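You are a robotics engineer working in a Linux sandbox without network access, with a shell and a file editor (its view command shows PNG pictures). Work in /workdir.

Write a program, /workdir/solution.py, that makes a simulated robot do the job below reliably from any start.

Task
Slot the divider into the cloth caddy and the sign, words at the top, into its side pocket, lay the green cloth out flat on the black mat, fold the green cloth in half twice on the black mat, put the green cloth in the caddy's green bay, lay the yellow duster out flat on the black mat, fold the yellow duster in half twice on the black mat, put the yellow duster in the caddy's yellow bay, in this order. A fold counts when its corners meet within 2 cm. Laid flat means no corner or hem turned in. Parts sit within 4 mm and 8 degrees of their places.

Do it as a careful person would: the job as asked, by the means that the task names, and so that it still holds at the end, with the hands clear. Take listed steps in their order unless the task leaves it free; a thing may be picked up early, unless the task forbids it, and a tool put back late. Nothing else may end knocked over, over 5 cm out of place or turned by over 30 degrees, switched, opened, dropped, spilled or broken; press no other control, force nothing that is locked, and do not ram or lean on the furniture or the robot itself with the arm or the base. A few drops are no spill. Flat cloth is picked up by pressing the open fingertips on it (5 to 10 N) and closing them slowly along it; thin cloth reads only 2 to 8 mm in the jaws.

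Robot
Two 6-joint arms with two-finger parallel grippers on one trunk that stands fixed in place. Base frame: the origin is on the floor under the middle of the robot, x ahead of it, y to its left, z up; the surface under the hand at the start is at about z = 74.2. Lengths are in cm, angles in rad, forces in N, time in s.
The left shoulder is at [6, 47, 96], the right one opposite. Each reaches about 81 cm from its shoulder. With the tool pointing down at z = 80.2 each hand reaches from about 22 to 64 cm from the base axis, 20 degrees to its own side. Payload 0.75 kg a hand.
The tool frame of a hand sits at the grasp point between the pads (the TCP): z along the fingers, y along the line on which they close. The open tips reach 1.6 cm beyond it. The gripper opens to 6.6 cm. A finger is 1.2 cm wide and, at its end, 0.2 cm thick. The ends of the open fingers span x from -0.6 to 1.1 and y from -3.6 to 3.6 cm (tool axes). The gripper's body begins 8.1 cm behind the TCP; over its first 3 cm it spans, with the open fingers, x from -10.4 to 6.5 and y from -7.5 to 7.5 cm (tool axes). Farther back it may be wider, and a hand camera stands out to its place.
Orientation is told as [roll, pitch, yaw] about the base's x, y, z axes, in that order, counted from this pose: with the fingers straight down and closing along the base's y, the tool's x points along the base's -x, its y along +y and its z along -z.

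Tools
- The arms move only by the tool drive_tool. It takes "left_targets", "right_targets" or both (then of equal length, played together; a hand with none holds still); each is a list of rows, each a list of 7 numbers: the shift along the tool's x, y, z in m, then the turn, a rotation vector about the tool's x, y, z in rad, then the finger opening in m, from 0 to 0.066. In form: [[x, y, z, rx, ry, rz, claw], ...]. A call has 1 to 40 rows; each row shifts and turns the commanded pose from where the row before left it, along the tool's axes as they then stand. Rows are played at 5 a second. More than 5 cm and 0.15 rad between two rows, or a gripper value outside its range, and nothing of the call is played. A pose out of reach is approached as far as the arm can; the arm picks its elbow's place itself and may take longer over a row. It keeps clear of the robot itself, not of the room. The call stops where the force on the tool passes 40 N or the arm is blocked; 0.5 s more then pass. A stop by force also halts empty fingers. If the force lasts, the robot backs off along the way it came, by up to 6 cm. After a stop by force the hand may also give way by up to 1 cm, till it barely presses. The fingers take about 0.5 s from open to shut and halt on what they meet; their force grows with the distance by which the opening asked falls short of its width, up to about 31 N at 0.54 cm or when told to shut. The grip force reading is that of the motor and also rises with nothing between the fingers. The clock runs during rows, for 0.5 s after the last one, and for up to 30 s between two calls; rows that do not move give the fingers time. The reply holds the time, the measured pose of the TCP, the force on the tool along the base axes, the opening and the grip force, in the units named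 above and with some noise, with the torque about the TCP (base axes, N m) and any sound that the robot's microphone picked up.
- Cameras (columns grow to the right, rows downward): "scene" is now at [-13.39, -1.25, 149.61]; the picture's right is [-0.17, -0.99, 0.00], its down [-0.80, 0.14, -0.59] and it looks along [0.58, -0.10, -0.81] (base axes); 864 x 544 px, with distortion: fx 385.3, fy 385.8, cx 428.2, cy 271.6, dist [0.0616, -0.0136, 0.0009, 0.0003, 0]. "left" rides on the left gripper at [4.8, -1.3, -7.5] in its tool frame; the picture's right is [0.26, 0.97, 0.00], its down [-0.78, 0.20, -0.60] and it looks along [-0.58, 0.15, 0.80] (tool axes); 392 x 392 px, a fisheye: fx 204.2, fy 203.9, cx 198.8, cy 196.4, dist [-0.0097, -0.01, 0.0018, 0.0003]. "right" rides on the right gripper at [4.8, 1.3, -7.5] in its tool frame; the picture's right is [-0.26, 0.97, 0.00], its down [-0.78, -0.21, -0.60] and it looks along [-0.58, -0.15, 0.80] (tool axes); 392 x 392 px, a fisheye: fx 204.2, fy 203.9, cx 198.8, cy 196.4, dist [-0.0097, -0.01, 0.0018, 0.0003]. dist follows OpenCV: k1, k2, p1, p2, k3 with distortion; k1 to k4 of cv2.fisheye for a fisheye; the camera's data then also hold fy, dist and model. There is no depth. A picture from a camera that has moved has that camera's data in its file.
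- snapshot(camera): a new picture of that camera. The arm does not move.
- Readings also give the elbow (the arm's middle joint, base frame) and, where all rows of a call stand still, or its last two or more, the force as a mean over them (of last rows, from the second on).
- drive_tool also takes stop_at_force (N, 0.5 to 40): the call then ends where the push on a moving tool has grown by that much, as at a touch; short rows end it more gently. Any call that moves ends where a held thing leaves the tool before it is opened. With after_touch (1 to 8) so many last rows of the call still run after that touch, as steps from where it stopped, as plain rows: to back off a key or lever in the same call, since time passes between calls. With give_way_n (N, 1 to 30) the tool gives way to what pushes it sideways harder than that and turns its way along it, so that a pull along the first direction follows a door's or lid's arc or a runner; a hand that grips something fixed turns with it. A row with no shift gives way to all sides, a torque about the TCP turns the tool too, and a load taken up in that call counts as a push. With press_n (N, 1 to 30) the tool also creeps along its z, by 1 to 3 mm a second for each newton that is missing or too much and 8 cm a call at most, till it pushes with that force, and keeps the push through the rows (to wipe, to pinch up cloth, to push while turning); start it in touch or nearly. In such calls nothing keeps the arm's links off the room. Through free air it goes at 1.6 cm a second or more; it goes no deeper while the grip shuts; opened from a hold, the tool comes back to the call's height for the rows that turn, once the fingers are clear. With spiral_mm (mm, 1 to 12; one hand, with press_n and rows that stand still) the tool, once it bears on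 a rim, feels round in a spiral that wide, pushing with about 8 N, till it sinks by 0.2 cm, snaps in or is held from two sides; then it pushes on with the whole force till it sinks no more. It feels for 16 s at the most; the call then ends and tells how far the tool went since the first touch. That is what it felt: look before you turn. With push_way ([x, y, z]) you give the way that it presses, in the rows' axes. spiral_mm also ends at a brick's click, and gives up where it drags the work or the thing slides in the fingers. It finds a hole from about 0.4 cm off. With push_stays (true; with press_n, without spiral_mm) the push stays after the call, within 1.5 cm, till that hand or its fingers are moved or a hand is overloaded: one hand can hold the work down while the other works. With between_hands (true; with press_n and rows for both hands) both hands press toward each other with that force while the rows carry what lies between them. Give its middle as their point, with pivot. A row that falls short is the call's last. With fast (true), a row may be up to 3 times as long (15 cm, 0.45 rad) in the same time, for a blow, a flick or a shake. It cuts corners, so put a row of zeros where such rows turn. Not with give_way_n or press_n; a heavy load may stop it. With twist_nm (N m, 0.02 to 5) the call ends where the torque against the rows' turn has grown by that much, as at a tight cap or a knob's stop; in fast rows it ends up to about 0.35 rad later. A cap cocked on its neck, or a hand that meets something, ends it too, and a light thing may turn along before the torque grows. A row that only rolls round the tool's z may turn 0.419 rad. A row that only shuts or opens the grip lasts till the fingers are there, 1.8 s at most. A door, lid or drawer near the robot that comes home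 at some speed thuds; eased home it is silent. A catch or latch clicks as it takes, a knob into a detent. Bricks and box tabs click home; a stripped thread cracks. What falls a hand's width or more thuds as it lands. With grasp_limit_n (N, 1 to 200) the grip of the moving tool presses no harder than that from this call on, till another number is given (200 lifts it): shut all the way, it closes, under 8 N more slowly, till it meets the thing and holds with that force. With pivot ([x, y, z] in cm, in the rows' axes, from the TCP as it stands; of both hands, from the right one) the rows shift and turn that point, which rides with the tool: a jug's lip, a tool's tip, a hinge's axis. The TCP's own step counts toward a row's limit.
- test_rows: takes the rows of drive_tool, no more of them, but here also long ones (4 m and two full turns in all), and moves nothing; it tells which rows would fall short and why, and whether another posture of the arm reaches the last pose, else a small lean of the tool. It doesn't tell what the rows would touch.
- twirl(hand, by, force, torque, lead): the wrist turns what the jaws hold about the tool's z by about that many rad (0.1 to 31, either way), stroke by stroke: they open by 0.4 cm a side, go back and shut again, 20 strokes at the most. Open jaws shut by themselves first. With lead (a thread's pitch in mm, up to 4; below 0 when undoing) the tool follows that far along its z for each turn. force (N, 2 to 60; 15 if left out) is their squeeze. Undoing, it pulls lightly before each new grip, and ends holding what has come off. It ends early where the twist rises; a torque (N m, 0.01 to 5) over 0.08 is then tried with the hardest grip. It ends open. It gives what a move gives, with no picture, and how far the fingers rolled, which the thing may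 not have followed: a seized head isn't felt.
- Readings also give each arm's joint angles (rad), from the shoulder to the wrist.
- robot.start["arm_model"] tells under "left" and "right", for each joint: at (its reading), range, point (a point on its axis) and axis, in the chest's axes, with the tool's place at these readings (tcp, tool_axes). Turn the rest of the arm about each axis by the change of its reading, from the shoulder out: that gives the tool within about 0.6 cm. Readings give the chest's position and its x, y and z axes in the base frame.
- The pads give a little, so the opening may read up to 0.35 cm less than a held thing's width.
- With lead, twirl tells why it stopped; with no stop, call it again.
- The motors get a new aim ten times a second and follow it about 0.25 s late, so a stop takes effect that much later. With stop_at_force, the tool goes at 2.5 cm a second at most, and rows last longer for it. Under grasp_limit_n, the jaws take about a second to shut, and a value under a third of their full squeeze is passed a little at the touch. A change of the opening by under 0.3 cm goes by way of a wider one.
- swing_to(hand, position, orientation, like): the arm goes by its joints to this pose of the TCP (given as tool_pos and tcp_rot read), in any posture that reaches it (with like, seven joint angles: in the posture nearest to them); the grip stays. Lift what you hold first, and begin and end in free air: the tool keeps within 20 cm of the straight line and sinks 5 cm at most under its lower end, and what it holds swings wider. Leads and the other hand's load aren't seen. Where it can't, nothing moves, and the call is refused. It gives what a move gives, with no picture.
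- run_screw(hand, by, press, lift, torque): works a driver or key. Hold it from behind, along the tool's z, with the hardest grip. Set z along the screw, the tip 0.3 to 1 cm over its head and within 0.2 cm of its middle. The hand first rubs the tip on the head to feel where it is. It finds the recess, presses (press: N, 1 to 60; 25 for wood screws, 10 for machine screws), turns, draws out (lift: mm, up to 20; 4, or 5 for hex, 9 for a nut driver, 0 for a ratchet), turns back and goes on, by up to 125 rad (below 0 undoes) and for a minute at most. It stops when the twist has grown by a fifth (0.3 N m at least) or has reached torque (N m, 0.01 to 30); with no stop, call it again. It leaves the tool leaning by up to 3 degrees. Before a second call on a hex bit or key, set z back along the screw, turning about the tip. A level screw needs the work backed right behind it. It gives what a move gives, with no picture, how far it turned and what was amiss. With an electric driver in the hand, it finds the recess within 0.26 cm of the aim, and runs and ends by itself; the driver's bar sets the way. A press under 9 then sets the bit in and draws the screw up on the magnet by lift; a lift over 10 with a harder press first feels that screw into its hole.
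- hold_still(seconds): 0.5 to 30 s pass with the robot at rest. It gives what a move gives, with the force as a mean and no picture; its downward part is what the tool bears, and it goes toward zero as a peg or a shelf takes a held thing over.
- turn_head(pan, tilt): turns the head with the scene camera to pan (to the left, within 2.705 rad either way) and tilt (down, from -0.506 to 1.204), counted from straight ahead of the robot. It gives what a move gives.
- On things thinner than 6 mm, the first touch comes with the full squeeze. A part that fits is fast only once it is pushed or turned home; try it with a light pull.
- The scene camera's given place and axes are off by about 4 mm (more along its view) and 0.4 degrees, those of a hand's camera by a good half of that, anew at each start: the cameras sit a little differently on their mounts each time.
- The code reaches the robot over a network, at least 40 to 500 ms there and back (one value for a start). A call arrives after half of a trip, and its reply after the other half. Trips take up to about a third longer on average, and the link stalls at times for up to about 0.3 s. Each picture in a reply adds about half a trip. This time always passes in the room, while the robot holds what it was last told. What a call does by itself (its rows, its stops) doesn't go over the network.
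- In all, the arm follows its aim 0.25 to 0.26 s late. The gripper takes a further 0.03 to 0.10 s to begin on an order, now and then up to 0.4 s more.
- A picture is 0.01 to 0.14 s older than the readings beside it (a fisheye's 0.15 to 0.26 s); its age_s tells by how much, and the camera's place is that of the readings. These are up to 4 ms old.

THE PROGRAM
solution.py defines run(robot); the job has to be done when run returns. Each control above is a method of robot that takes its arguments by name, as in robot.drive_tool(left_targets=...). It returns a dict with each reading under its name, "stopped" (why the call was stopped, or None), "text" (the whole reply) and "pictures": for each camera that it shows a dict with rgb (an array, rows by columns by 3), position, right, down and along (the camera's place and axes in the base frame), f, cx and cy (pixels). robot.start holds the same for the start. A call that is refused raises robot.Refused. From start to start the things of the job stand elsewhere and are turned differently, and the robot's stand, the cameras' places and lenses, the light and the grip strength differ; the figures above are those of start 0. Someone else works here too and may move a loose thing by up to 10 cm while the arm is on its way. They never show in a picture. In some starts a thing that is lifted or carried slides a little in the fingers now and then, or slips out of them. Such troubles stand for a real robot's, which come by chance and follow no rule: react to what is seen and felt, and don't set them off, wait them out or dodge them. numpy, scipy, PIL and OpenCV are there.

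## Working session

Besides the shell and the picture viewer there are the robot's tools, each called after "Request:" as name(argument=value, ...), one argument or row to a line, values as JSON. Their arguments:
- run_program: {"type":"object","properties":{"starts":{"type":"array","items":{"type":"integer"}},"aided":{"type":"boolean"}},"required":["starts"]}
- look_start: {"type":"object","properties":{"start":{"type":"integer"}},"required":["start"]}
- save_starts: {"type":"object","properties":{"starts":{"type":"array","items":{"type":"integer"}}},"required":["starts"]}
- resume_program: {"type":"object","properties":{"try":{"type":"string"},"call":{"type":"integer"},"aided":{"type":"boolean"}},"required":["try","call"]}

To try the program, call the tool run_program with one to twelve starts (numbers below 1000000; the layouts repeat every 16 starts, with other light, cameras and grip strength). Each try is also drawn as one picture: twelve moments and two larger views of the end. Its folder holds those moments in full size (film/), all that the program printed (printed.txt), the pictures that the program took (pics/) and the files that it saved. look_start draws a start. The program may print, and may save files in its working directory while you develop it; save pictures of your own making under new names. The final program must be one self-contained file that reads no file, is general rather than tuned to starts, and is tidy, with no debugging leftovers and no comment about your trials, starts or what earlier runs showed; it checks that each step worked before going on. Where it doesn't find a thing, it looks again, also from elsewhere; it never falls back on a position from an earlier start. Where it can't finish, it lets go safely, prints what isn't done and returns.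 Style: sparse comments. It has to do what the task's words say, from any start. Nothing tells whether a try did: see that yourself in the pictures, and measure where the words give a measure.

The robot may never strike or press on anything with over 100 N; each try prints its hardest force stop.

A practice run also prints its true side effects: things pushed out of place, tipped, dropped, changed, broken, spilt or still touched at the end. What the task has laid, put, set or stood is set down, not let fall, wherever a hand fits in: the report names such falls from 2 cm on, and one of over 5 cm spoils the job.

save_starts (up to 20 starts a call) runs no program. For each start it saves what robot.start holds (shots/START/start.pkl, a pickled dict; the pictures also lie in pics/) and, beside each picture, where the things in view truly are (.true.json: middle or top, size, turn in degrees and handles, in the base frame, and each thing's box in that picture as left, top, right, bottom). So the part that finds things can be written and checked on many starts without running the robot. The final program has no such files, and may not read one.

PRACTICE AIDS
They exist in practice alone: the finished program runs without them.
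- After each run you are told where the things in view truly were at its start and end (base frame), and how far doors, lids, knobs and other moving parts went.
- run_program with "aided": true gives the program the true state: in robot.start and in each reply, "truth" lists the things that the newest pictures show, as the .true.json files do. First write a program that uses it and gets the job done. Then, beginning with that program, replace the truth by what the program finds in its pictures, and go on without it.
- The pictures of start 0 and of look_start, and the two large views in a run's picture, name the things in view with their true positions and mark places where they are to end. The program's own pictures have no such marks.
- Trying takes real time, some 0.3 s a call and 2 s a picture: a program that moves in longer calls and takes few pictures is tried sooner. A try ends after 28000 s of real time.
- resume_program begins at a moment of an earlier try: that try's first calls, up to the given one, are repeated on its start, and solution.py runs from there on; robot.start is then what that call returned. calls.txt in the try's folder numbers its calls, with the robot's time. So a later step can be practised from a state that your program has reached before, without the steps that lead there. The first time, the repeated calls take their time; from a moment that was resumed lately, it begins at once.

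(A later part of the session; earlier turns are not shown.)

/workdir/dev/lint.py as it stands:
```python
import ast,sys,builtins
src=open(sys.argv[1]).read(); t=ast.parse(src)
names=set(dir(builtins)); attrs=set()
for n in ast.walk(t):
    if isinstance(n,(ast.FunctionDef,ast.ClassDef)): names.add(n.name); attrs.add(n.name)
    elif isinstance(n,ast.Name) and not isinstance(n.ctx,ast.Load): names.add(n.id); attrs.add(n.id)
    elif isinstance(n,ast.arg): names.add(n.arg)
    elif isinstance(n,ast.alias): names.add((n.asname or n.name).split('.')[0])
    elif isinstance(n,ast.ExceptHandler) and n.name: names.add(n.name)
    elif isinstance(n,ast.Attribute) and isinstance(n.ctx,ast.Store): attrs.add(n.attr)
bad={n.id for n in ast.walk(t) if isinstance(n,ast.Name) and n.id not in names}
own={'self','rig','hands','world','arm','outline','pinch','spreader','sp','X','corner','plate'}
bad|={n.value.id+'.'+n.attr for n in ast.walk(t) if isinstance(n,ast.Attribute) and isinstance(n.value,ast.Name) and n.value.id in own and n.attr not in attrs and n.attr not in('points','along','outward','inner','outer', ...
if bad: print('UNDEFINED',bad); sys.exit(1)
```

View /workdir/v/a.png

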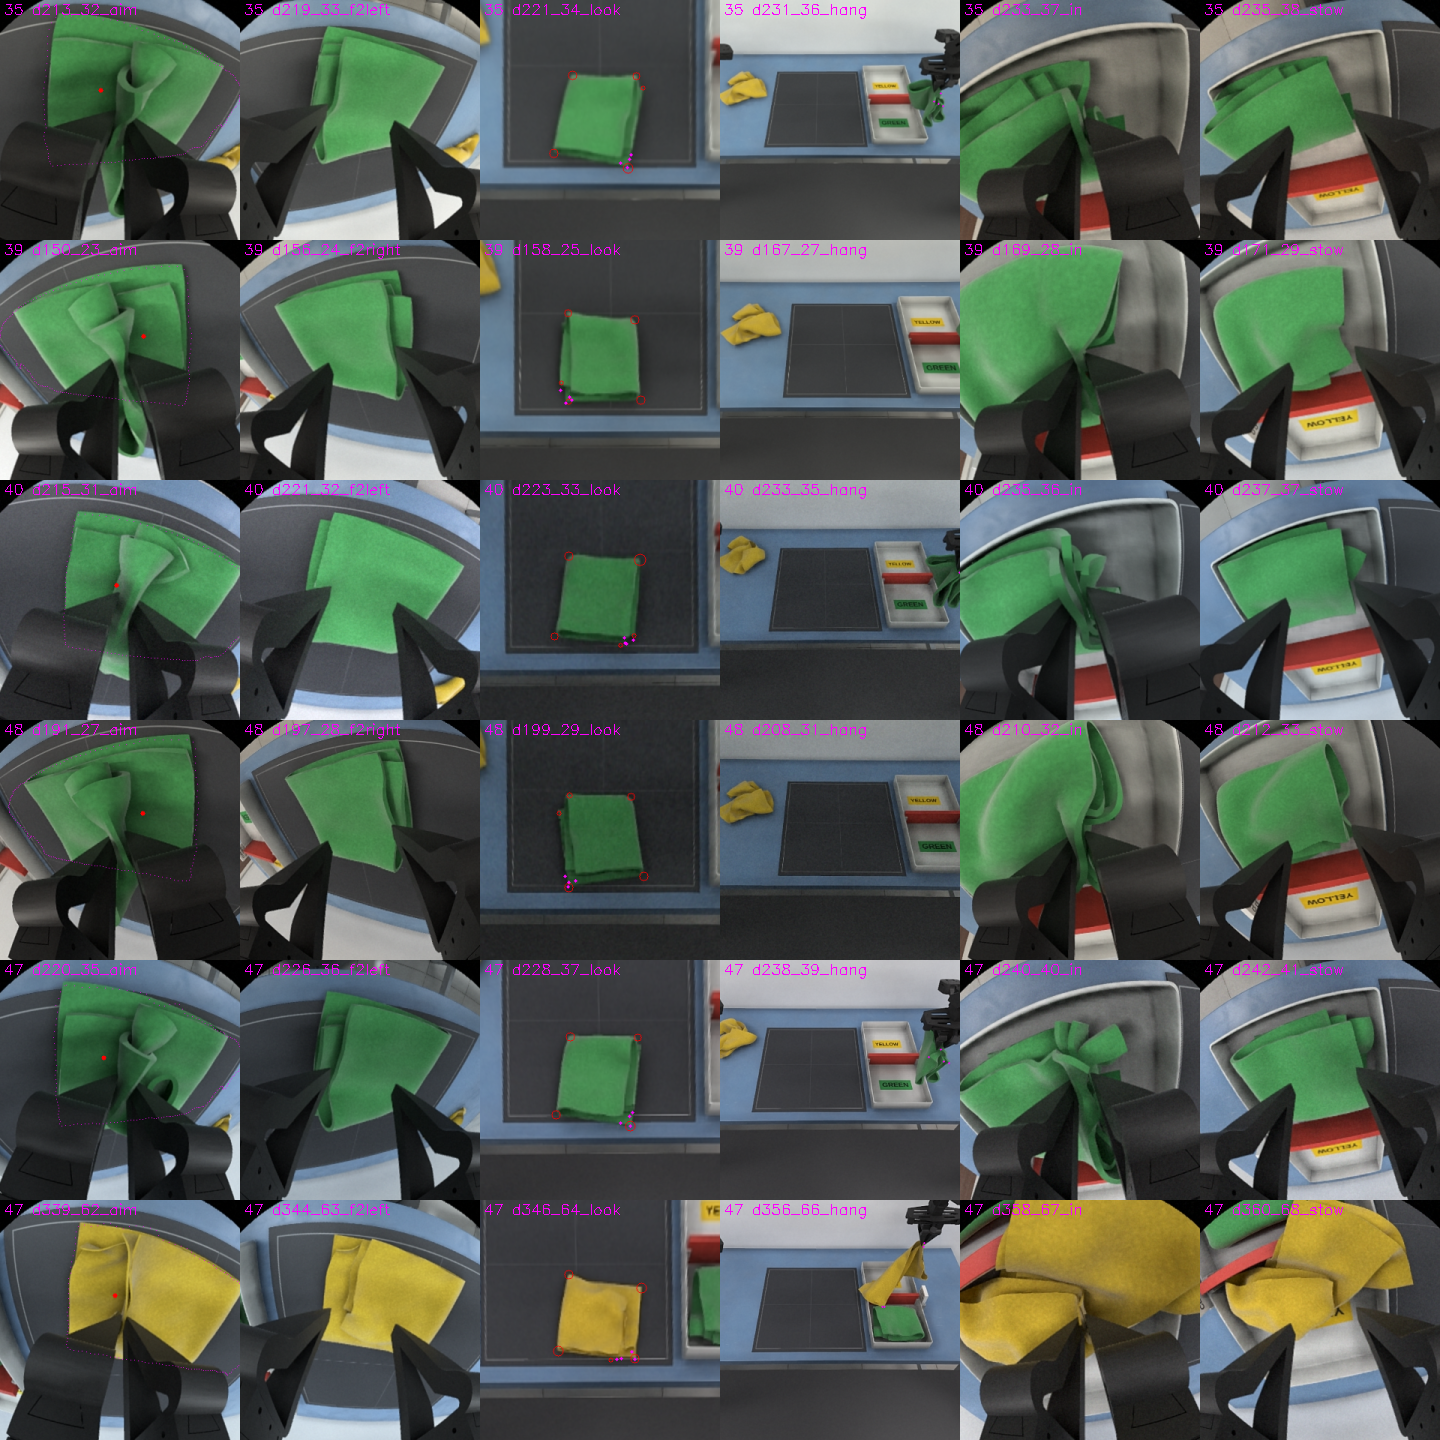

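```bash
cd /workdir; grep -v '^     \[\|CHECKP' runs/025_start42/log.txt | tail -24 | head -13 | cut -c1-190; echo; grep -v '^     \[' runs/025_start34/log.txt | tail -5 | cut -c1-200; echo;  grep -v '^     \[' runs/025_start45/log.txt | tail -4 | cut -c1-200; echo; grep -v '^     \[' runs/025_start37/log.txt | grep -A4 '^   !' | cut -c1-150; grep -A8 'LOOK 324' runs/025_start35/log.txt | cut -c1-190
```

```text
   ! 125 213.1 ['stopped in row 8 (left hand): the held thing left the tool; the commanded pose is now the measured one']
   pinched left 1.78 at [29.83 11.41] miss [ 0.22 -0.43] [ 0.35 -0.61  0.58] [-1.6 -0.2  2.7] 213.1
   pinched right 1.43 at [ 28.63 -13.61] miss [0.18 0.12] [0.54 0.3  0.16] [ 0.2 -0.3  4. ] 213.1
   span 25.215618391988286 24.584911833023956 [ 2.1 -9.8  0.5] [2.9 8.8 0.5]
   ! 129 219.5 ['stopped in row 2 (right hand): the held thing left the tool; the commanded pose is now the measured one']
   span 27.215618391988286 27.28569432475159 [-2.4  2.5 -2.1] [1.8 2.3 0.9]
LOOK 133 t 229.7 wall 429 held [] area None (0.29, [[26.5, 12.4, 0.3], [19.3, -6.2, 4.9], [16.3, -0.6, 7.5], [37.0, 3.5, 4.0]])
Traceback (most recent call last):
  File "solution.py", line 1686, in run
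    try: fn(ROBOT[0])
         ~~^^^^^^^^^^
  File "solution.py", line 1806, in run
    if cloth(h,GREEN): cloth(h,YELLOW)

   pinched right 0.67 at [49.04 -7.12] miss [0.3  0.22] [0.64 0.5  0.41] [-1.8 -1.2  8. ] 237.7
   span 23.766232946634126 22.89421328467927 [-3.2  0.3 -3.3] [-2.5  0.  -4. ]
LOOK 141 t 256.8 wall 378 held [] area 0.99 (0.99, [[58.3, -12.9, 74.5], [31.7, -13.5, 74.5], [31.4, 14.2, 74.8], [58.3, 13.8, 75.1]])
M g flat 141 t256 open 0.99 sides [26.7 26.6 27.7 26.9] zmax 0.9 box [28.  28.3] at [-2.8 -3.1]
M fold1 failed

   span 25.90420326714592 24.962475905751184 [ 3.4 -9.6  1.4] [3.3 9.  2.1]
LOOK 139 t 280.6 wall 441 held [] area 1.0 (1.0, [[30.1, -14.9, 74.5], [56.0, -12.9, 76.1], [56.1, 13.8, 74.7], [28.9, 12.9, 74.5]])
M g flat 139 t280 open 1.00 sides [27.8 26.  26.7 27.2] zmax 1.9 box [28.2 28.4] at [-4.9 -3.8]
M fold1 failed

   ! 104 156.4 ['stopped in row 11 (right hand): the held thing left the tool; the commanded pose is now the measured one']
LOOK 108 t 163.1 wall 233 held [] area 0.63 (0.57, [[53.0, -16.4, 75.4], [40.6, 5.8, 74.5], [53.9, 22.0, 76.9], [35.1, 3.5, 74.8]])
   hem 1.18 [57.19 23.04] [36.26  3.83]
   hem 0.83 [36.26  3.83] [ 55.55 -15.9 ]
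   locate left [-2.4 -1.8] [0.04 0.18] 70 0.157 1349
LOOK 324 t 545.5 wall 978 held ['left', 'right'] area 0.45 (0.44, [[51.4, -8.8, 75.6], [35.4, 11.6, 74.4], [50.6, 30.2, 74.8], [37.8, 13.2, 74.4]])
     [((35.5, 11.1), 94, 0.75), ((52.7, -7.9), 27, 0.0), ((51.4, 29.9), 52, 0.0)]
   locate left [ 0.15 -0.45] [-0.08 -0.12] 74 0.014 1318
   pinched left 0.0 at [36.39  9.93] miss [-0.07  0.19] [0.49 0.39 0.33] [-1.3  2.9  7.2] 560.1
LOOK 336 t 563.8 wall 1016 held ['right'] area 0.47 (0.46, [[51.6, -8.9, 75.6], [35.0, 10.5, 74.3], [50.3, 29.3, 75.0], [37.3, 12.0, 74.4]])
     [((52.7, -8.1), 30, 0.0), ((52.3, 29.0), 21, 0.0), ((35.0, 10.0), 96, 0.78)]
   locate left [-0.6 -0.9] [0.   0.19] 58 0.038 1411
   pinched left 0.35 at [52.6  24.83] miss [-0.03  0.01] [ 0.45 -0.36 -0.09] [-4.9  1.5  7.4] 579.9
   span 33.83535428213095 33.86538687964963 [ 4.4 -5.   2. ] [3.5 5.5 1.6]
```

```bash
cd /workdir; ls; ls dev src; wc -l src/*.py; cat b.sh; cat dev/dbg.py; cat dev/p_x.py
```

```text
__pycache__
b.sh
dev
pics
runs
shots
solution.py
src
start0
v
dev:
calib.pkl
dbg.py
ed.py
lint.py
m.py
p_calib.py
p_contact.py
p_e.py
p_look.py
p_plates.py
p_play.py
p_x.py
r.sh
resume.txt
s.sh
t1.py
t10.py
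t11.py
t2.py
t3.py
t4.py
t5.py
t6.py
t7.py
t8.py
t9.py
util.py
x.py
x2.py

src:
a_geom.py
b_edges.py
c_arm.py
d_world.py
e_plates.py
f_outline.py
g_hands.py
h_spread.py
i_fold.py
  106 src/a_geom.py
  130 src/b_edges.py
  311 src/c_arm.py
  237 src/d_world.py
  314 src/e_plates.py
   87 src/f_outline.py
  167 src/g_hands.py
  169 src/h_spread.py
  142 src/i_fold.py
 1663 total
#!/bin/bash
cd /workdir; cat src/[a-y]_*.py dev/dbg.py dev/$1.py > solution.py; python -m py_compile solution.py && python dev/lint.py solution.py && echo BUILT $(date)


import pickle, time, os, json
np.set_printoptions(precision=2, suppress=True, linewidth=170, legacy='1.25')
def P(*a):
    with open('log.txt','a') as f: print(*a, file=f)
class _Counting:
    def __init__(self,robot): self._r=robot; self.n=0; self.truth={}; self.start=robot.start; self.Refused=robot.Refused; self.time=robot.start.get('time',0)
    def __getattr__(self,name):
        f=getattr(self._r,name)
        def g(**k):
            self.n+=1
            r=f(**k)
            self.time=r.get('time',self.time)
            for t in r.get('truth') or []: self.truth[t['name']]=t
            return r
        return g
ROBOT=[None]; VERBOSE=False
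def guarded(fn):
    def run(robot):
        import traceback
        ROBOT[0]=_Counting(robot)
        try: fn(ROBOT[0])
        except Exception: P(traceback.format_exc()); print('CRASH')
    return run
class _Pk(pickle.Pickler):
    def persistent_id(self,o):
        if isinstance(o,type) and globals().get(o.__name__) is o: return 'C'+o.__name__
        if o is ROBOT[0]: return 'R'
class _Un(pickle.Unpickler):
    def persistent_load(self,p): return ROBOT[0] if p=='R' else globals()[p[1:]]
def checkpoint(w,tag=''):
    n=ROBOT[0].n
    w.rig.reply={k:v for k,v in w.rig.reply.items() if k!='pictures'}
    with open(f'ck{n}.pkl','wb') as f: _Pk(f).dump((w,n,ROBOT[0].truth))
    if tag: P('CHECKPOINT',n,tag,'t',ROBOT[0].time)
def restore():
    run,n=open('/workdir/dev/resume.txt').read().split()
    w,n,ROBOT[0].truth=_Un(open(f'/workdir/runs/{run}/ck{n}.pkl','rb')).load()
    ROBOT[0].n=n
    return w
def T(name):
    t=ROBOT[0].truth.get({GREEN:'green cloth',YELLOW:'yellow duster'}.get(name,name))
    return t
def corners(name):
    t=T(name); return None if t is None else np.array(t['own_corners'])
_cu=World.close_up
def close_up(self,arm,*a,**k):
    v=_cu(self,arm,*a,**k); VERBOSE and P('   close_up',ROBOT[0].n,arm.name,v.fitted,v.surprise[:3],np.degrees(v.surprise[3:])); return v
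World.close_up=close_up
_k=[0]
def save(name,im):
    _k[0]+=1; cv2.imwrite(f'd{ROBOT[0].n:03d}_{_k[0]:02d}_{name}.png',np.ascontiguousarray(im[:,:,::-1]))
def dots(im,px,c=(255,0,255),r=1):
    for q in np.reshape(px,(-1,2)):
        if abs(q).max()<5000: cv2.circle(im,(int(round(q[0])),int(round(q[1]))),r,c,-1)
    return im
_play=Rig.play
def play(self,paths,*a,**k):
    r=_play(self,paths,*a,**k)
    x=[l for l in self.reply['text'].split('\n') if not l.startswith(('left_','right_','chest','head','time','stops so')) and 'joints allow' not in l and "row's line" not in l]
    if x: P('   !',ROBOT[0].n,self.reply['time'],x)
    return r
Rig.play=play
if 'Fitter' in globals():
    _ih=Fitter.in_hand
    def in_hand(self,arm,plate,held):
        h,v=_ih(self,arm,plate,held)
        if h is not None:
            P('   in_hand',h.pos,held.twist_to(h)*[1,1,1,57,57,57],arm.width)
            pose=v.tool@h; save('held',dots(v.rgb.copy(),v.project(pose@plate.edges(pose,v.pos).points)))
        else: P('   LOST',arm.width)
        return h,v
    Fitter.in_hand=in_hand
WALL=time.time()
_ov=World.overview
def overview(self):
    self.last=_ov(self); return self.last
World.overview=overview
def my_corners(w,c):
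    t=T(c); m=T('black mat')
    if t is None or m is None: return None
    return np.array(t['own_corners'])+at(w.mat.pos[:2]-np.array(m['top'])[:2],0.0)
def DBG_look(sp,o,tag='look'):
    w=sp.world; v=w.last; t=T(sp.colour)
    P('LOOK',ROBOT[0].n,'t',ROBOT[0].time,'wall',round(time.time()-WALL),'held',[a.name for a in sp.hands.held],'area',o and round(o.area/sp.side**2,2),t and (t['lies_open'],t['own_corners']))
    if o is None: return
    P('    ',[(tuple(np.round(q.xy,1).tolist()),round(np.degrees(q.angle)),round(q.quality,2)) for q in o.corners])
    sub=Plan(o.centre-23,o.centre+23,46/320); im=sample(v.rgb,v.project(at(sub.xy,SURFACE))).copy()
    for q in o.corners: cv2.circle(im,tuple(int(x) for x in sub.cell(q.xy)[::-1]),int(3+6*q.quality),(255,0,0),1)
    c=my_corners(w,sp.colour)
    if c is not None: dots(im,sub.cell(c)[:,::-1],r=2)
    save(tag,im[::-1,::-1])
    w.last=None; checkpoint(sp)
def DBG_hang(sp):
    if os.path.exists('/workdir/dev/hang'):
        v=sp.world.overview(); save('hang',v.rgb[40:400,250:610][::1,::1])
def DBG_aim(view,point,o,shift):
    im=view.rgb.copy(); dots(im,view.project(at(o.points[::2]+shift,SURFACE+.15)),r=0)
    dots(im,view.project(at(point+shift,SURFACE)),(255,0,0),3)
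    save('aim',im[:320,36:356])
def DBG_state(sp,tag,pic=True):
    w=sp.world; v=w.overview(); t=T(sp.colour); c=my_corners(w,sp.colour)
    P('STATE',tag,ROBOT[0].n,'t',ROBOT[0].time,[a.width for a in w.rig.arms],t and (t['lies_open'],np.round(c,1).tolist()),'spread',c is not None and round(max(norm(a-b) for a in c for b in c),1))
    if pic:
        im=v.rgb.copy()
        if c is not None: dots(im,v.project(c))
        save(tag,im[130:450,290:610])
def DBG_hand(sp,arm,tag):
    v=sp.world.close_up(arm,learn=False); c=my_corners(sp.world,sp.colour)
    with open(f'h{ROBOT[0].n:03d}_{tag}.pkl','wb') as f: pickle.dump(({k:x for k,x in v.__dict__.items() if k!='tool'},c,sp.colour),f)
    save(tag,v.rgb[:320,36:356])
class X: off=5.5;bite=4.2;h=11.5;soff=4.5;sbite=4.0;step=1.6
START=int(re.findall(r'start(\d+)',os.getcwd()+'start0')[0])
def measure(sp,tag,o=None):
    c=my_corners(sp.world,sp.colour); t=T(sp.colour)
    if c is None: return
    box=None if o is None else np.round(sorted(cv2.minAreaRect(o.points.astype(np.float32))[1]),1)
    if tag=='flat': r='open %.2f sides %s zmax %.1f'%(t['lies_open'],np.round([norm(c[k]-c[k-1]) for k in range(4)],1),c[:,2].max()-74.2)
    elif tag=='f1':
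        pairs=min((((0,1),(2,3)),((0,3),(1,2))),key=lambda p:sum(norm(c[a]-c[b]) for a,b in p))
        pairs=sorted([sorted([c[a],c[b]],key=lambda q:q[2]) for a,b in pairs],key=lambda p:-p[0][1])
        r='top-bottom '+' '.join(str(np.round(b-a,1)) for a,b in pairs)+' worst %.1f'%max(norm(a-b) for a,b in pairs)
    else:
        d=c[np.argsort(c[:,2])]
        r='xy %.1f 3d %.1f '%(max(norm((a-b)[:2]) for a in c for b in c),max(norm(a-b) for a in c for b in c))+' '.join(str(np.round(q-at(d[0],74.2),1)) for q in d[1:])
    ref=sp.world.mat.pos if tag!='stow' else sp.world.caddy@[BAY_OFFSET[sp.colour],0,0]
    P('M','gy'[sp.colour==YELLOW],tag,ROBOT[0].n,'t%d'%ROBOT[0].time,r,'box',box,'at',np.round((c.mean(0)-ref)[:2],1))
def cloth(h,colour):
    sp=Spreader(h,colour,28.0); f=Folder(sp)
    o=sp.lay_flat(); measure(sp,'flat',o)
    if not f.fold_towards(o,sp.square(o)): P('M fold1 failed'); return False
    o=sp.look(); measure(sp,'f1',o)
    side=f.fold_across(o)
    if not side: P('M fold2 failed'); return False
    o=sp.look(); measure(sp,'f2',o)
    if not f.stow(o,side): P('M stow failed'); return False
    h.rig.park(); DBG_state(sp,'end'); measure(sp,'stow'); return True
@guarded
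def run(robot):
    rig=Rig(robot); w=World(rig); rig.park(); w.survey(); w.calibrate(); f=Fitter(w); f.place(f.divider); f.place(f.sign)
    h=Hands(w)
    if cloth(h,GREEN): cloth(h,YELLOW)
```

```bash
cd /workdir; cat src/a_geom.py src/c_arm.py
```

```text
import re
from itertools import product

import cv2
import numpy as np
from scipy import ndimage as ndi
from scipy.optimize import least_squares
from scipy.spatial.transform import Rotation

UP = np.array([0.0, 0.0, 1.0])
POINT_DOWN = np.diag([-1.0, 1.0, -1.0])


def unit(v):
    v = np.asarray(v, float)
    return v / np.maximum(np.linalg.norm(v, axis=-1, keepdims=True), 1e-9)


def norm(v):
    return float(np.linalg.norm(v))


def turn(vector):
    return cv2.Rodrigues(np.asarray(vector, float))[0]


def turn_of(matrix):
    return Rotation.from_matrix(matrix).as_rotvec()


def wrap(angle, period=2 * np.pi):
    return (angle + period / 2) % period - period / 2


def at(xy, z):
    xy = np.asarray(xy, float)[..., :2]
    return np.concatenate([xy, np.broadcast_to(z, xy.shape[:-1])[..., None]], -1)


def heading(angle):
    return np.array([np.cos(angle), np.sin(angle)])


def angle_of(v):
    return float(np.arctan2(v[1], v[0]))


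def left_of(v):
    return np.array([-v[1], v[0]])


class View:
    """A picture with its camera model."""

    def __init__(self, picture):
        self.rgb = np.asarray(picture["rgb"])
        self.pos = np.array(picture["position"], float)
        u, _, vt = np.linalg.svd(np.array([picture[k] for k in ("right", "down", "along")], float).T)
        self.axes = u @ vt
        self.focal = np.array([picture["f"], picture.get("fy", picture["f"])], float)
        self.centre = np.array([picture["cx"], picture["cy"]], float)
        self.dist = np.array(picture["dist"], float)
        self.fisheye = picture["model"] == "fisheye"

    def project(self, points, pos=None, axes=None):
        p = (np.asarray(points, float) - (self.pos if pos is None else pos)) @ (self.axes if axes is None else axes)
        k = self.dist
        if self.fisheye:
            r = np.maximum(np.hypot(p[..., 0], p[..., 1]), 1e-9)
            t = np.arctan2(r, p[..., 2])
            s = np.minimum(t * t, 3.0)
            xy = p[..., :2] * (t * (1 + s * (k[0] + s * (k[1] + s * (k[2] + s * k[3])))) / r)[..., None]
        else:
            x, y = np.moveaxis(p[..., :2] / np.maximum(p[..., 2:], 1e-3), -1, 0)
            s = np.minimum(x * x + y * y, 3.0)
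            g = 1 + s * (k[0] + s * (k[1] + s * k[4]))
            xy = np.stack([x * g + 2 * k[2] * x * y + k[3] * (s + 2 * x * x),
                           y * g + k[2] * (s + 2 * y * y) + 2 * k[3] * x * y], -1)
        return xy * self.focal + self.centre

    def rays(self, pixels):
        pixels = np.asarray(pixels, float)
        xy = (pixels.reshape(-1, 2) - self.centre) / self.focal
        k = self.dist
        if self.fisheye:
            r = np.maximum(np.linalg.norm(xy, axis=1), 1e-9)
            t = r
            for _ in range(5):
                s = t * t
                t = r / (1 + s * (k[0] + s * (k[1] + s * (k[2] + s * k[3]))))
            d = np.c_[xy * (np.sin(t) / r)[:, None], np.cos(t)]
        else:
            d = unit(at(cv2.undistortPoints(xy[:, None], np.eye(3), k)[:, 0], 1.0))
        return (d @ self.axes.T).reshape(pixels.shape[:-1] + (3,))

    def on_plane(self, pixels, z):
        d = self.rays(pixels)
        return self.pos + d * ((z - self.pos[2]) / np.minimum(d[..., 2], -0.02))[..., None]


def sample(image, pixels, outside=0.0):
    pixels = np.asarray(pixels, np.float32)
    grid = pixels if pixels.ndim == 3 else pixels.reshape(-1, 1, 2)
    out = cv2.remap(image, np.ascontiguousarray(grid), None, cv2.INTER_LINEAR,
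                    borderMode=cv2.BORDER_CONSTANT, borderValue=(outside,) * 3)
    return out.reshape(pixels.shape[:-1] + image.shape[2:])


SURFACE = 74.2
TIP = 1.6
OPEN = 6.6
ROW_TIME = 0.2
TRIM_LIMIT = np.array([3.0] * 3 + [0.15] * 3)


class Pose:
    """A rigid frame; for a hand also the finger opening."""

    def __init__(self, pos, axes=np.eye(3), grip=None):
        self.pos, self.axes, self.grip = np.array(pos, float), np.array(axes, float), grip

    def __matmul__(self, other):
        if isinstance(other, Pose):
            return Pose(self.pos + self.axes @ other.pos, self.axes @ other.axes)
        return np.asarray(other, float) @ self.axes.T + self.pos

    def inverse(self):
        return Pose(-self.pos @ self.axes, self.axes.T)

    def shifted(self, by, grip=None):
        return Pose(self.pos + by, self.axes, self.grip if grip is None else grip)

    def raised(self, by, grip=None):
        return self.shifted(UP * by, grip)

    def opened(self, grip):
        return Pose(self.pos, self.axes, grip)

    def twisted(self, twist):
        return Pose(self.pos + twist[:3], turn(twist[3:]) @ self.axes, self.grip)

    def twist_to(self, other):
        return np.r_[other.pos - self.pos, turn_of(other.axes @ self.axes.T)]

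    @property
    def yaw(self):
        return angle_of(self.axes[:, 0])

    @property
    def facing(self):
        """Heading of a hand."""
        return angle_of(-left_of(self.axes[:, 1]))

    @property
    def tip(self):
        return self.pos + TIP * self.axes[:, 2]


def level(xy, z, yaw):
    return Pose(at(xy, z), turn(UP * yaw))


def hand_axes(yaw, lean=0.0, cant=0.0):
    """Fingers down and closing across the heading yaw; they lean towards that heading and cant to its left."""
    return turn(UP * yaw) @ turn([cant, 0, 0]) @ turn([0, -lean, 0]) @ POINT_DOWN


def tips_at(tip, axes, grip=None):
    return Pose(tip - TIP * axes[:, 2], axes, grip)


class Arm:
    """One arm: its reach, its command, and how its true pose differs from the read one."""

    SPREAD = np.r_[[0.04] * 6, [0.5, 0.5, 0.15], [0.2] * 3, [0.004] * 3]
    LOOSENESS = np.diag([0.08] * 3 + [0.003] * 3) ** 2
    FRICTION = np.array([4.0, 10.0, 5.5, 1.0, 1.0, 5.0]) / 1000

    def __init__(self, name, start):
        self.name = name
        model = start["arm_model"][name]
        points = np.array(model["point"]) + start["chest position"]
        self.shoulder = points[1]
        self.side = np.sign(self.shoulder[1])
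        self.upper, self.fore = norm(points[3] - points[1]), norm(points[5] - points[3])
        self.hand = norm(np.array(model["tcp"]) + start["chest position"] - points[5])
        self.information, self.evidence = np.diag(self.SPREAD ** -2), np.zeros(len(self.SPREAD))
        self.offsets = self.evidence.copy()
        self.update(start)
        self.aim = self.sent = self.read.opened(min(self.width, OPEN))
        self.trim, self.lead = np.zeros(6), np.zeros(6)

    def update(self, reply):
        axes = Rotation.from_euler("xyz", reply[self.name + "_tcp_rot"]).as_matrix() @ POINT_DOWN
        self.read = Pose(reply[self.name + "_tool_pos"], axes)
        self.width = reply[self.name + "_grip_width"]
        self.force = np.array(reply.get(self.name + "_mean force", reply[self.name + "_force"]))

    def links(self, pose):
        wrist = pose.pos - self.hand * pose.axes[:, 2]
        span = wrist - self.shoulder
        out, far = unit(at(span, 0.0)), norm(span)
        rise = np.arcsin(span[2] / far) + np.arccos(
            np.clip((self.upper ** 2 + far ** 2 - self.fore ** 2) / (2 * self.upper * far), -1, 1))
        return out, rise, self.shoulder + self.upper * (np.cos(rise) * out + np.sin(rise) * UP), wrist

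    def roll(self, pose):
        """Angle of the last joint."""
        _, _, elbow, wrist = self.links(pose)
        hinge = unit(np.cross(wrist - elbow, pose.axes[:, 2]))
        return float(np.arctan2(hinge @ pose.axes[:, 0], hinge @ pose.axes[:, 1]))

    def slack(self, pose):
        """How far, in cm, the pose lies inside the arm's comfortable range."""
        out, rise, elbow, wrist = self.links(pose)
        fore, z = unit(wrist - elbow), pose.axes[:, 2]
        bend, hinge = np.arccos(np.clip(fore @ z, -1, 1)), unit(np.cross(fore, z))
        span = norm(wrist - self.shoulder)
        return float(min(self.upper + self.fore - 0.6 - span, span - 16, 12 * (rise - 0.19), 12 * (bend - 0.25),
                         12 * (2.1 - bend), 8 * (2.8 - abs(self.roll(pose))), 8 * (hinge @ np.cross(UP, out) - 0.2)))

    def error_basis(self, pose):
        """Twists of the tool (first nine) and its camera (all) per unit of each unknown offset."""
        out, _, elbow, wrist = self.links(pose)
        across, fore, z = np.cross(UP, out), unit(wrist - elbow), pose.axes[:, 2]
        joints = ((UP, self.shoulder), (across, self.shoulder), (across, elbow), (fore, wrist),
                  (unit(np.cross(fore, z)), wrist), (z, wrist))
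        lens = pose @ [4.8, -1.3 * self.side, -7.5]
        turns = [np.r_[np.cross(a, pose.pos - p), a] for a, p in joints + tuple((a, lens) for a in pose.axes.T)]
        shifts = [np.r_[a, 0, 0, 0] for a in (*np.eye(3), *pose.axes.T)]
        return np.array(turns[:6] + shifts + turns[6:]).T

    def error(self, read):
        return self.error_basis(read)[:, :9] @ self.offsets[:9]

    def learn(self, twist, covariance):
        basis, weight = self.error_basis(self.read), np.linalg.inv(covariance + self.LOOSENESS)
        self.information = self.information + basis.T @ weight @ basis
        self.evidence = self.evidence + basis.T @ weight @ twist
        self.offsets = np.linalg.solve(self.information, self.evidence)

    def to_read(self, pose):
        guess = pose.twisted(-self.error(pose))
        return pose.twisted(-self.error(guess))

    @property
    def pose(self):
        return self.read.twisted(self.error(self.read))

    @property
    def goal(self):
        return self.aim.twisted(self.error(self.aim))

    def reaches(self, *poses, slack=0.0):
        error = self.error(poses[0]) if self.slack(poses[0]) > -6 else np.zeros(6)
        return all(self.slack(p.twisted(-error)) >= slack for p in poses)

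    def reaching(self, tip, yaw, lean=0.0, cant=0.0, grip=None, slack=0.5):
        """Pose with the fingertips at tip, leaning and canted as little more than asked as the reach allows."""
        low = tip[2] < SURFACE + 5
        options = [(abs(l - lean) + 1.6 * abs(c - cant) + (l - lean) ** 2, l, c)
                   for l in lean + np.arange(-0.5, 1.3, 0.05) for c in cant + np.arange(-0.7, 0.75, 0.1)
                   if np.hypot(l, c) < (0.7 if low else 1.35)]
        error, best = self.error(tips_at(tip, hand_axes(yaw, lean, cant))), (-np.inf, None)
        for _, l, c in sorted(options):
            pose = tips_at(tip, hand_axes(yaw, l, c), grip)
            room = self.slack(pose.twisted(-error))
            if room >= slack:
                return pose
            best = max(best, (room, pose), key=lambda b: b[0])
        return best[1]

    def bearing(self, point):
        return angle_of(np.asarray(point)[:2] - self.shoulder[:2])

    def between(self, a, b, share):
        """Pose on the way from a to b, turning the way that the last joint allows."""
        turning = wrap(angle_of(b.axes[:, 1]) - angle_of(a.axes[:, 1]))
        if abs(turning) > 1.0 and min(-a.axes[2, 2], -b.axes[2, 2]) > 0.4:
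            expected = self.roll(a) - self.roll(b) + wrap(self.bearing(b.pos) - self.bearing(a.pos))
            turning = expected + wrap(turning - expected)
        rest = turn_of(turn(-UP * turning) @ b.axes @ a.axes.T)
        return Pose(a.pos + share * (b.pos - a.pos), turn(UP * turning * share) @ turn(rest * share) @ a.axes,
                    a.grip + share * (b.grip - a.grip)), abs(turning) + norm(rest)

    def overcome(self, twist, pose):
        """Leads each joint's command by its friction, the way that it is to move."""
        jacobian = self.error_basis(pose)[:, :6]
        step = np.linalg.solve(jacobian, twist)
        self.lead = np.clip(self.lead + 5 * np.sign(step) * np.maximum(np.abs(step) - 3e-4, 0), -self.FRICTION, self.FRICTION)
        return jacobian @ self.lead

    def row_to(self, pose):
        command = pose.twisted(self.trim + self.overcome(self.aim.twist_to(pose), pose))
        shift, spin = (command.pos - self.sent.pos) @ self.sent.axes, turn_of(self.sent.axes.T @ command.axes)
        shift, spin = shift * min(1.0, 4.95 / max(norm(shift), 1e-9)), spin * min(1.0, 0.148 / max(norm(spin), 1e-9))
        self.aim, self.sent = pose, self.sent @ Pose(shift, turn(spin))
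        return [float(v) for v in (*(shift / 100), *spin, np.clip(pose.grip, 0, OPEN) / 100)]

    def resume(self, sent):
        self.sent, self.aim = sent, self.read.opened(self.aim.grip)

    def body(self, grip):
        """Points on the outside of the hand, in the tool's frame."""
        fingers = [[x, side * (grip / 2 + y), z] for side in (-1, 1) for z, wide, thick in
                   ((TIP, 0.6, 0.2), (0, 0.8, 1.0), (-1.5, 1.0, 1.8), (-3, 1.3, 3.2), (-4.5, 1.8, 4.2), (-6.5, 2.0, 4.2))
                   for x in (-wide, wide) for y in (0, thick)]
        rail = [[x, y, z] for x in (-3.5, 3.5) for y in np.linspace(-7.5, 7.5, 7) for z in (-8.1, -11.5)]
        camera = [[x, y - 1.3 * self.side, z] for x in (3.5, 6.5) for y in (-1.4, 1.4) for z in (-6.4, -9)]
        bracket = [[x, y, z] for x in (-7, -10.4) for y in (-2.5, 2.5) for z in (-8.1, -12)]
        wrist = [[x, y, z] for x in (-3, 3) for y in (-3.5, 3.5) for z in (-15, -19, -23)]
        return np.array(fingers + rail + camera + bracket + wrist)


class Rig:
    """Moves both arms in true coordinates."""

    def __init__(self, robot):
        self.robot = robot
        self.left, self.right = Arm("left", robot.start), Arm("right", robot.start)
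        self.arms = (self.left, self.right)
        self.reply = robot.start

    def other(self, arm):
        return self.right if arm is self.left else self.left

    def note(self, reply):
        self.reply = reply
        for arm in self.arms:
            arm.update(reply)

    def play(self, paths, **options):
        """Plays lists of read poses as rows; gives the reason if it was stopped."""
        first, count, skip = 0, max(len(p) for p in paths.values()), 0
        while first < count:
            rows, trails = {}, {}
            for arm, path in paths.items():
                rows[arm.name + "_targets"], trails[arm] = [], [(arm.sent, arm.aim)]
                for pose in path[first:first + 40]:
                    rows[arm.name + "_targets"].append(arm.row_to(pose))
                    trails[arm].append((arm.sent, arm.aim))
            self.note(self.robot.drive_tool(**rows, **options))
            stopped, played = self.reply["stopped"], min(count - first, 40)
            short = re.findall(r"(\w+) hand out of reach.*?row (\d+)", self.reply["text"])
            ends = re.findall(r"row (\d+)", stopped or "")[:1] or [number for _, number in short]
            row = min([played] + [max(int(number), 1) for number in ends])
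            for arm, trail in trails.items():
                arm.sent, arm.aim = trail[row]
                if stopped and "row's line" in stopped:
                    way = unit(arm.sent.pos - trail[row - 1][0].pos)
                    arm.resume(arm.sent.shifted(way * ((arm.read.pos - arm.sent.pos) @ way)))
                elif stopped or arm.name in dict(short):
                    arm.resume(arm.read)
                elif "press_n" in options:
                    way = arm.sent.axes @ options["push_way"]
                    arm.resume(arm.sent.shifted(way * ((arm.read.pos - arm.sent.pos) @ way + 0.4)))
            if stopped:
                return stopped
            # a row that falls short ends the call; the rest of the way is taken up a little farther on
            skip += row < played
            first = min(first + row + skip, count - 1) if row < played else first + row
        return None

    def press(self, paths, force, **options):
        """Plays the paths while the hands press down."""
        way = unit(sum(-UP @ arm.sent.axes for arm in paths))
        return self.play(paths, press_n=force, push_way=[float(v) for v in way], **options)

    def move(self, paths, speed=20.0, grip_speed=12.0, rest=0, **options):
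        """Moves hands together through equally many true poses; speed (cm/s) may be given per leg."""
        paths = {arm: [p] if isinstance(p, Pose) else list(p) for arm, p in paths.items()}
        legs = max(len(p) for p in paths.values())
        steps = {arm: [arm.aim] for arm in paths}
        for leg, pace in enumerate(np.broadcast_to(speed, legs)):
            ends, count = {}, 1
            for arm, path in paths.items():
                a, b = steps[arm][-1], arm.to_read(path[min(leg, len(path) - 1)])
                ends[arm] = a, b.opened(a.grip if b.grip is None else b.grip)
                count = max(count, norm(b.pos - a.pos) / (pace * ROW_TIME), arm.between(*ends[arm], 0)[1] / 0.13,
                            abs(ends[arm][1].grip - a.grip) / (grip_speed * ROW_TIME))
            count = int(np.ceil(count))
            for arm, (a, b) in ends.items():
                steps[arm] += [arm.between(a, b, k / count)[0] for k in range(1, count + 1)]
        return self.play({arm: s[1:] + [s[-1]] * rest for arm, s in steps.items()}, **options)

    def settle(self, *arms, within=0.2, angle=0.025, rounds=3, weights=(1, 1, 1)):
        """Trims the command in free air until the hands rest where they are aimed."""
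        for _ in range(rounds):
            paths = {}
            for arm in arms:
                miss = arm.read.twist_to(arm.aim)
                if norm(miss[:3] * weights) > within or norm(miss[3:]) > angle:
                    miss *= min(0.8, 1.5 / max(norm(miss[:3]), 1e-6), 0.1 / max(norm(miss[3:]), 1e-6))
                    arm.trim = np.clip(arm.trim + miss, -TRIM_LIMIT, TRIM_LIMIT)
                    arm.overcome(miss, arm.aim)
                    paths[arm] = [arm.aim] * 2
            if not paths or self.play(paths):
                break

    def grip(self, openings, speed=12.0, rest=1, **options):
        count = max(int(np.ceil(abs(o - arm.aim.grip) / (speed * ROW_TIME))) for arm, o in openings.items())
        return self.play({arm: [arm.aim.opened(g) for g in np.r_[np.linspace(arm.aim.grip, o, count + 1)[1:], [o] * rest]]
                          for arm, o in openings.items()}, **options)

    def parked(self, arm):
        return Pose(at(arm.shoulder + [21, -3 * arm.side, 0], SURFACE + 28), hand_axes(0.0), OPEN)

    def park(self, *arms):
        paths = {}
        for arm in arms or self.arms:
            here, home = arm.goal, self.parked(arm)
            if norm(here.pos - home.pos) > 3:
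                inward = unit(at(arm.shoulder - here.pos, 0.0))
                rise = max(SURFACE + 16 - here.pos[2], 0.0)
                paths[arm] = [here.raised(rise / 2), here.shifted(UP * rise + inward * rise / 3), home]
        if paths:
            self.move(paths, 22)
```

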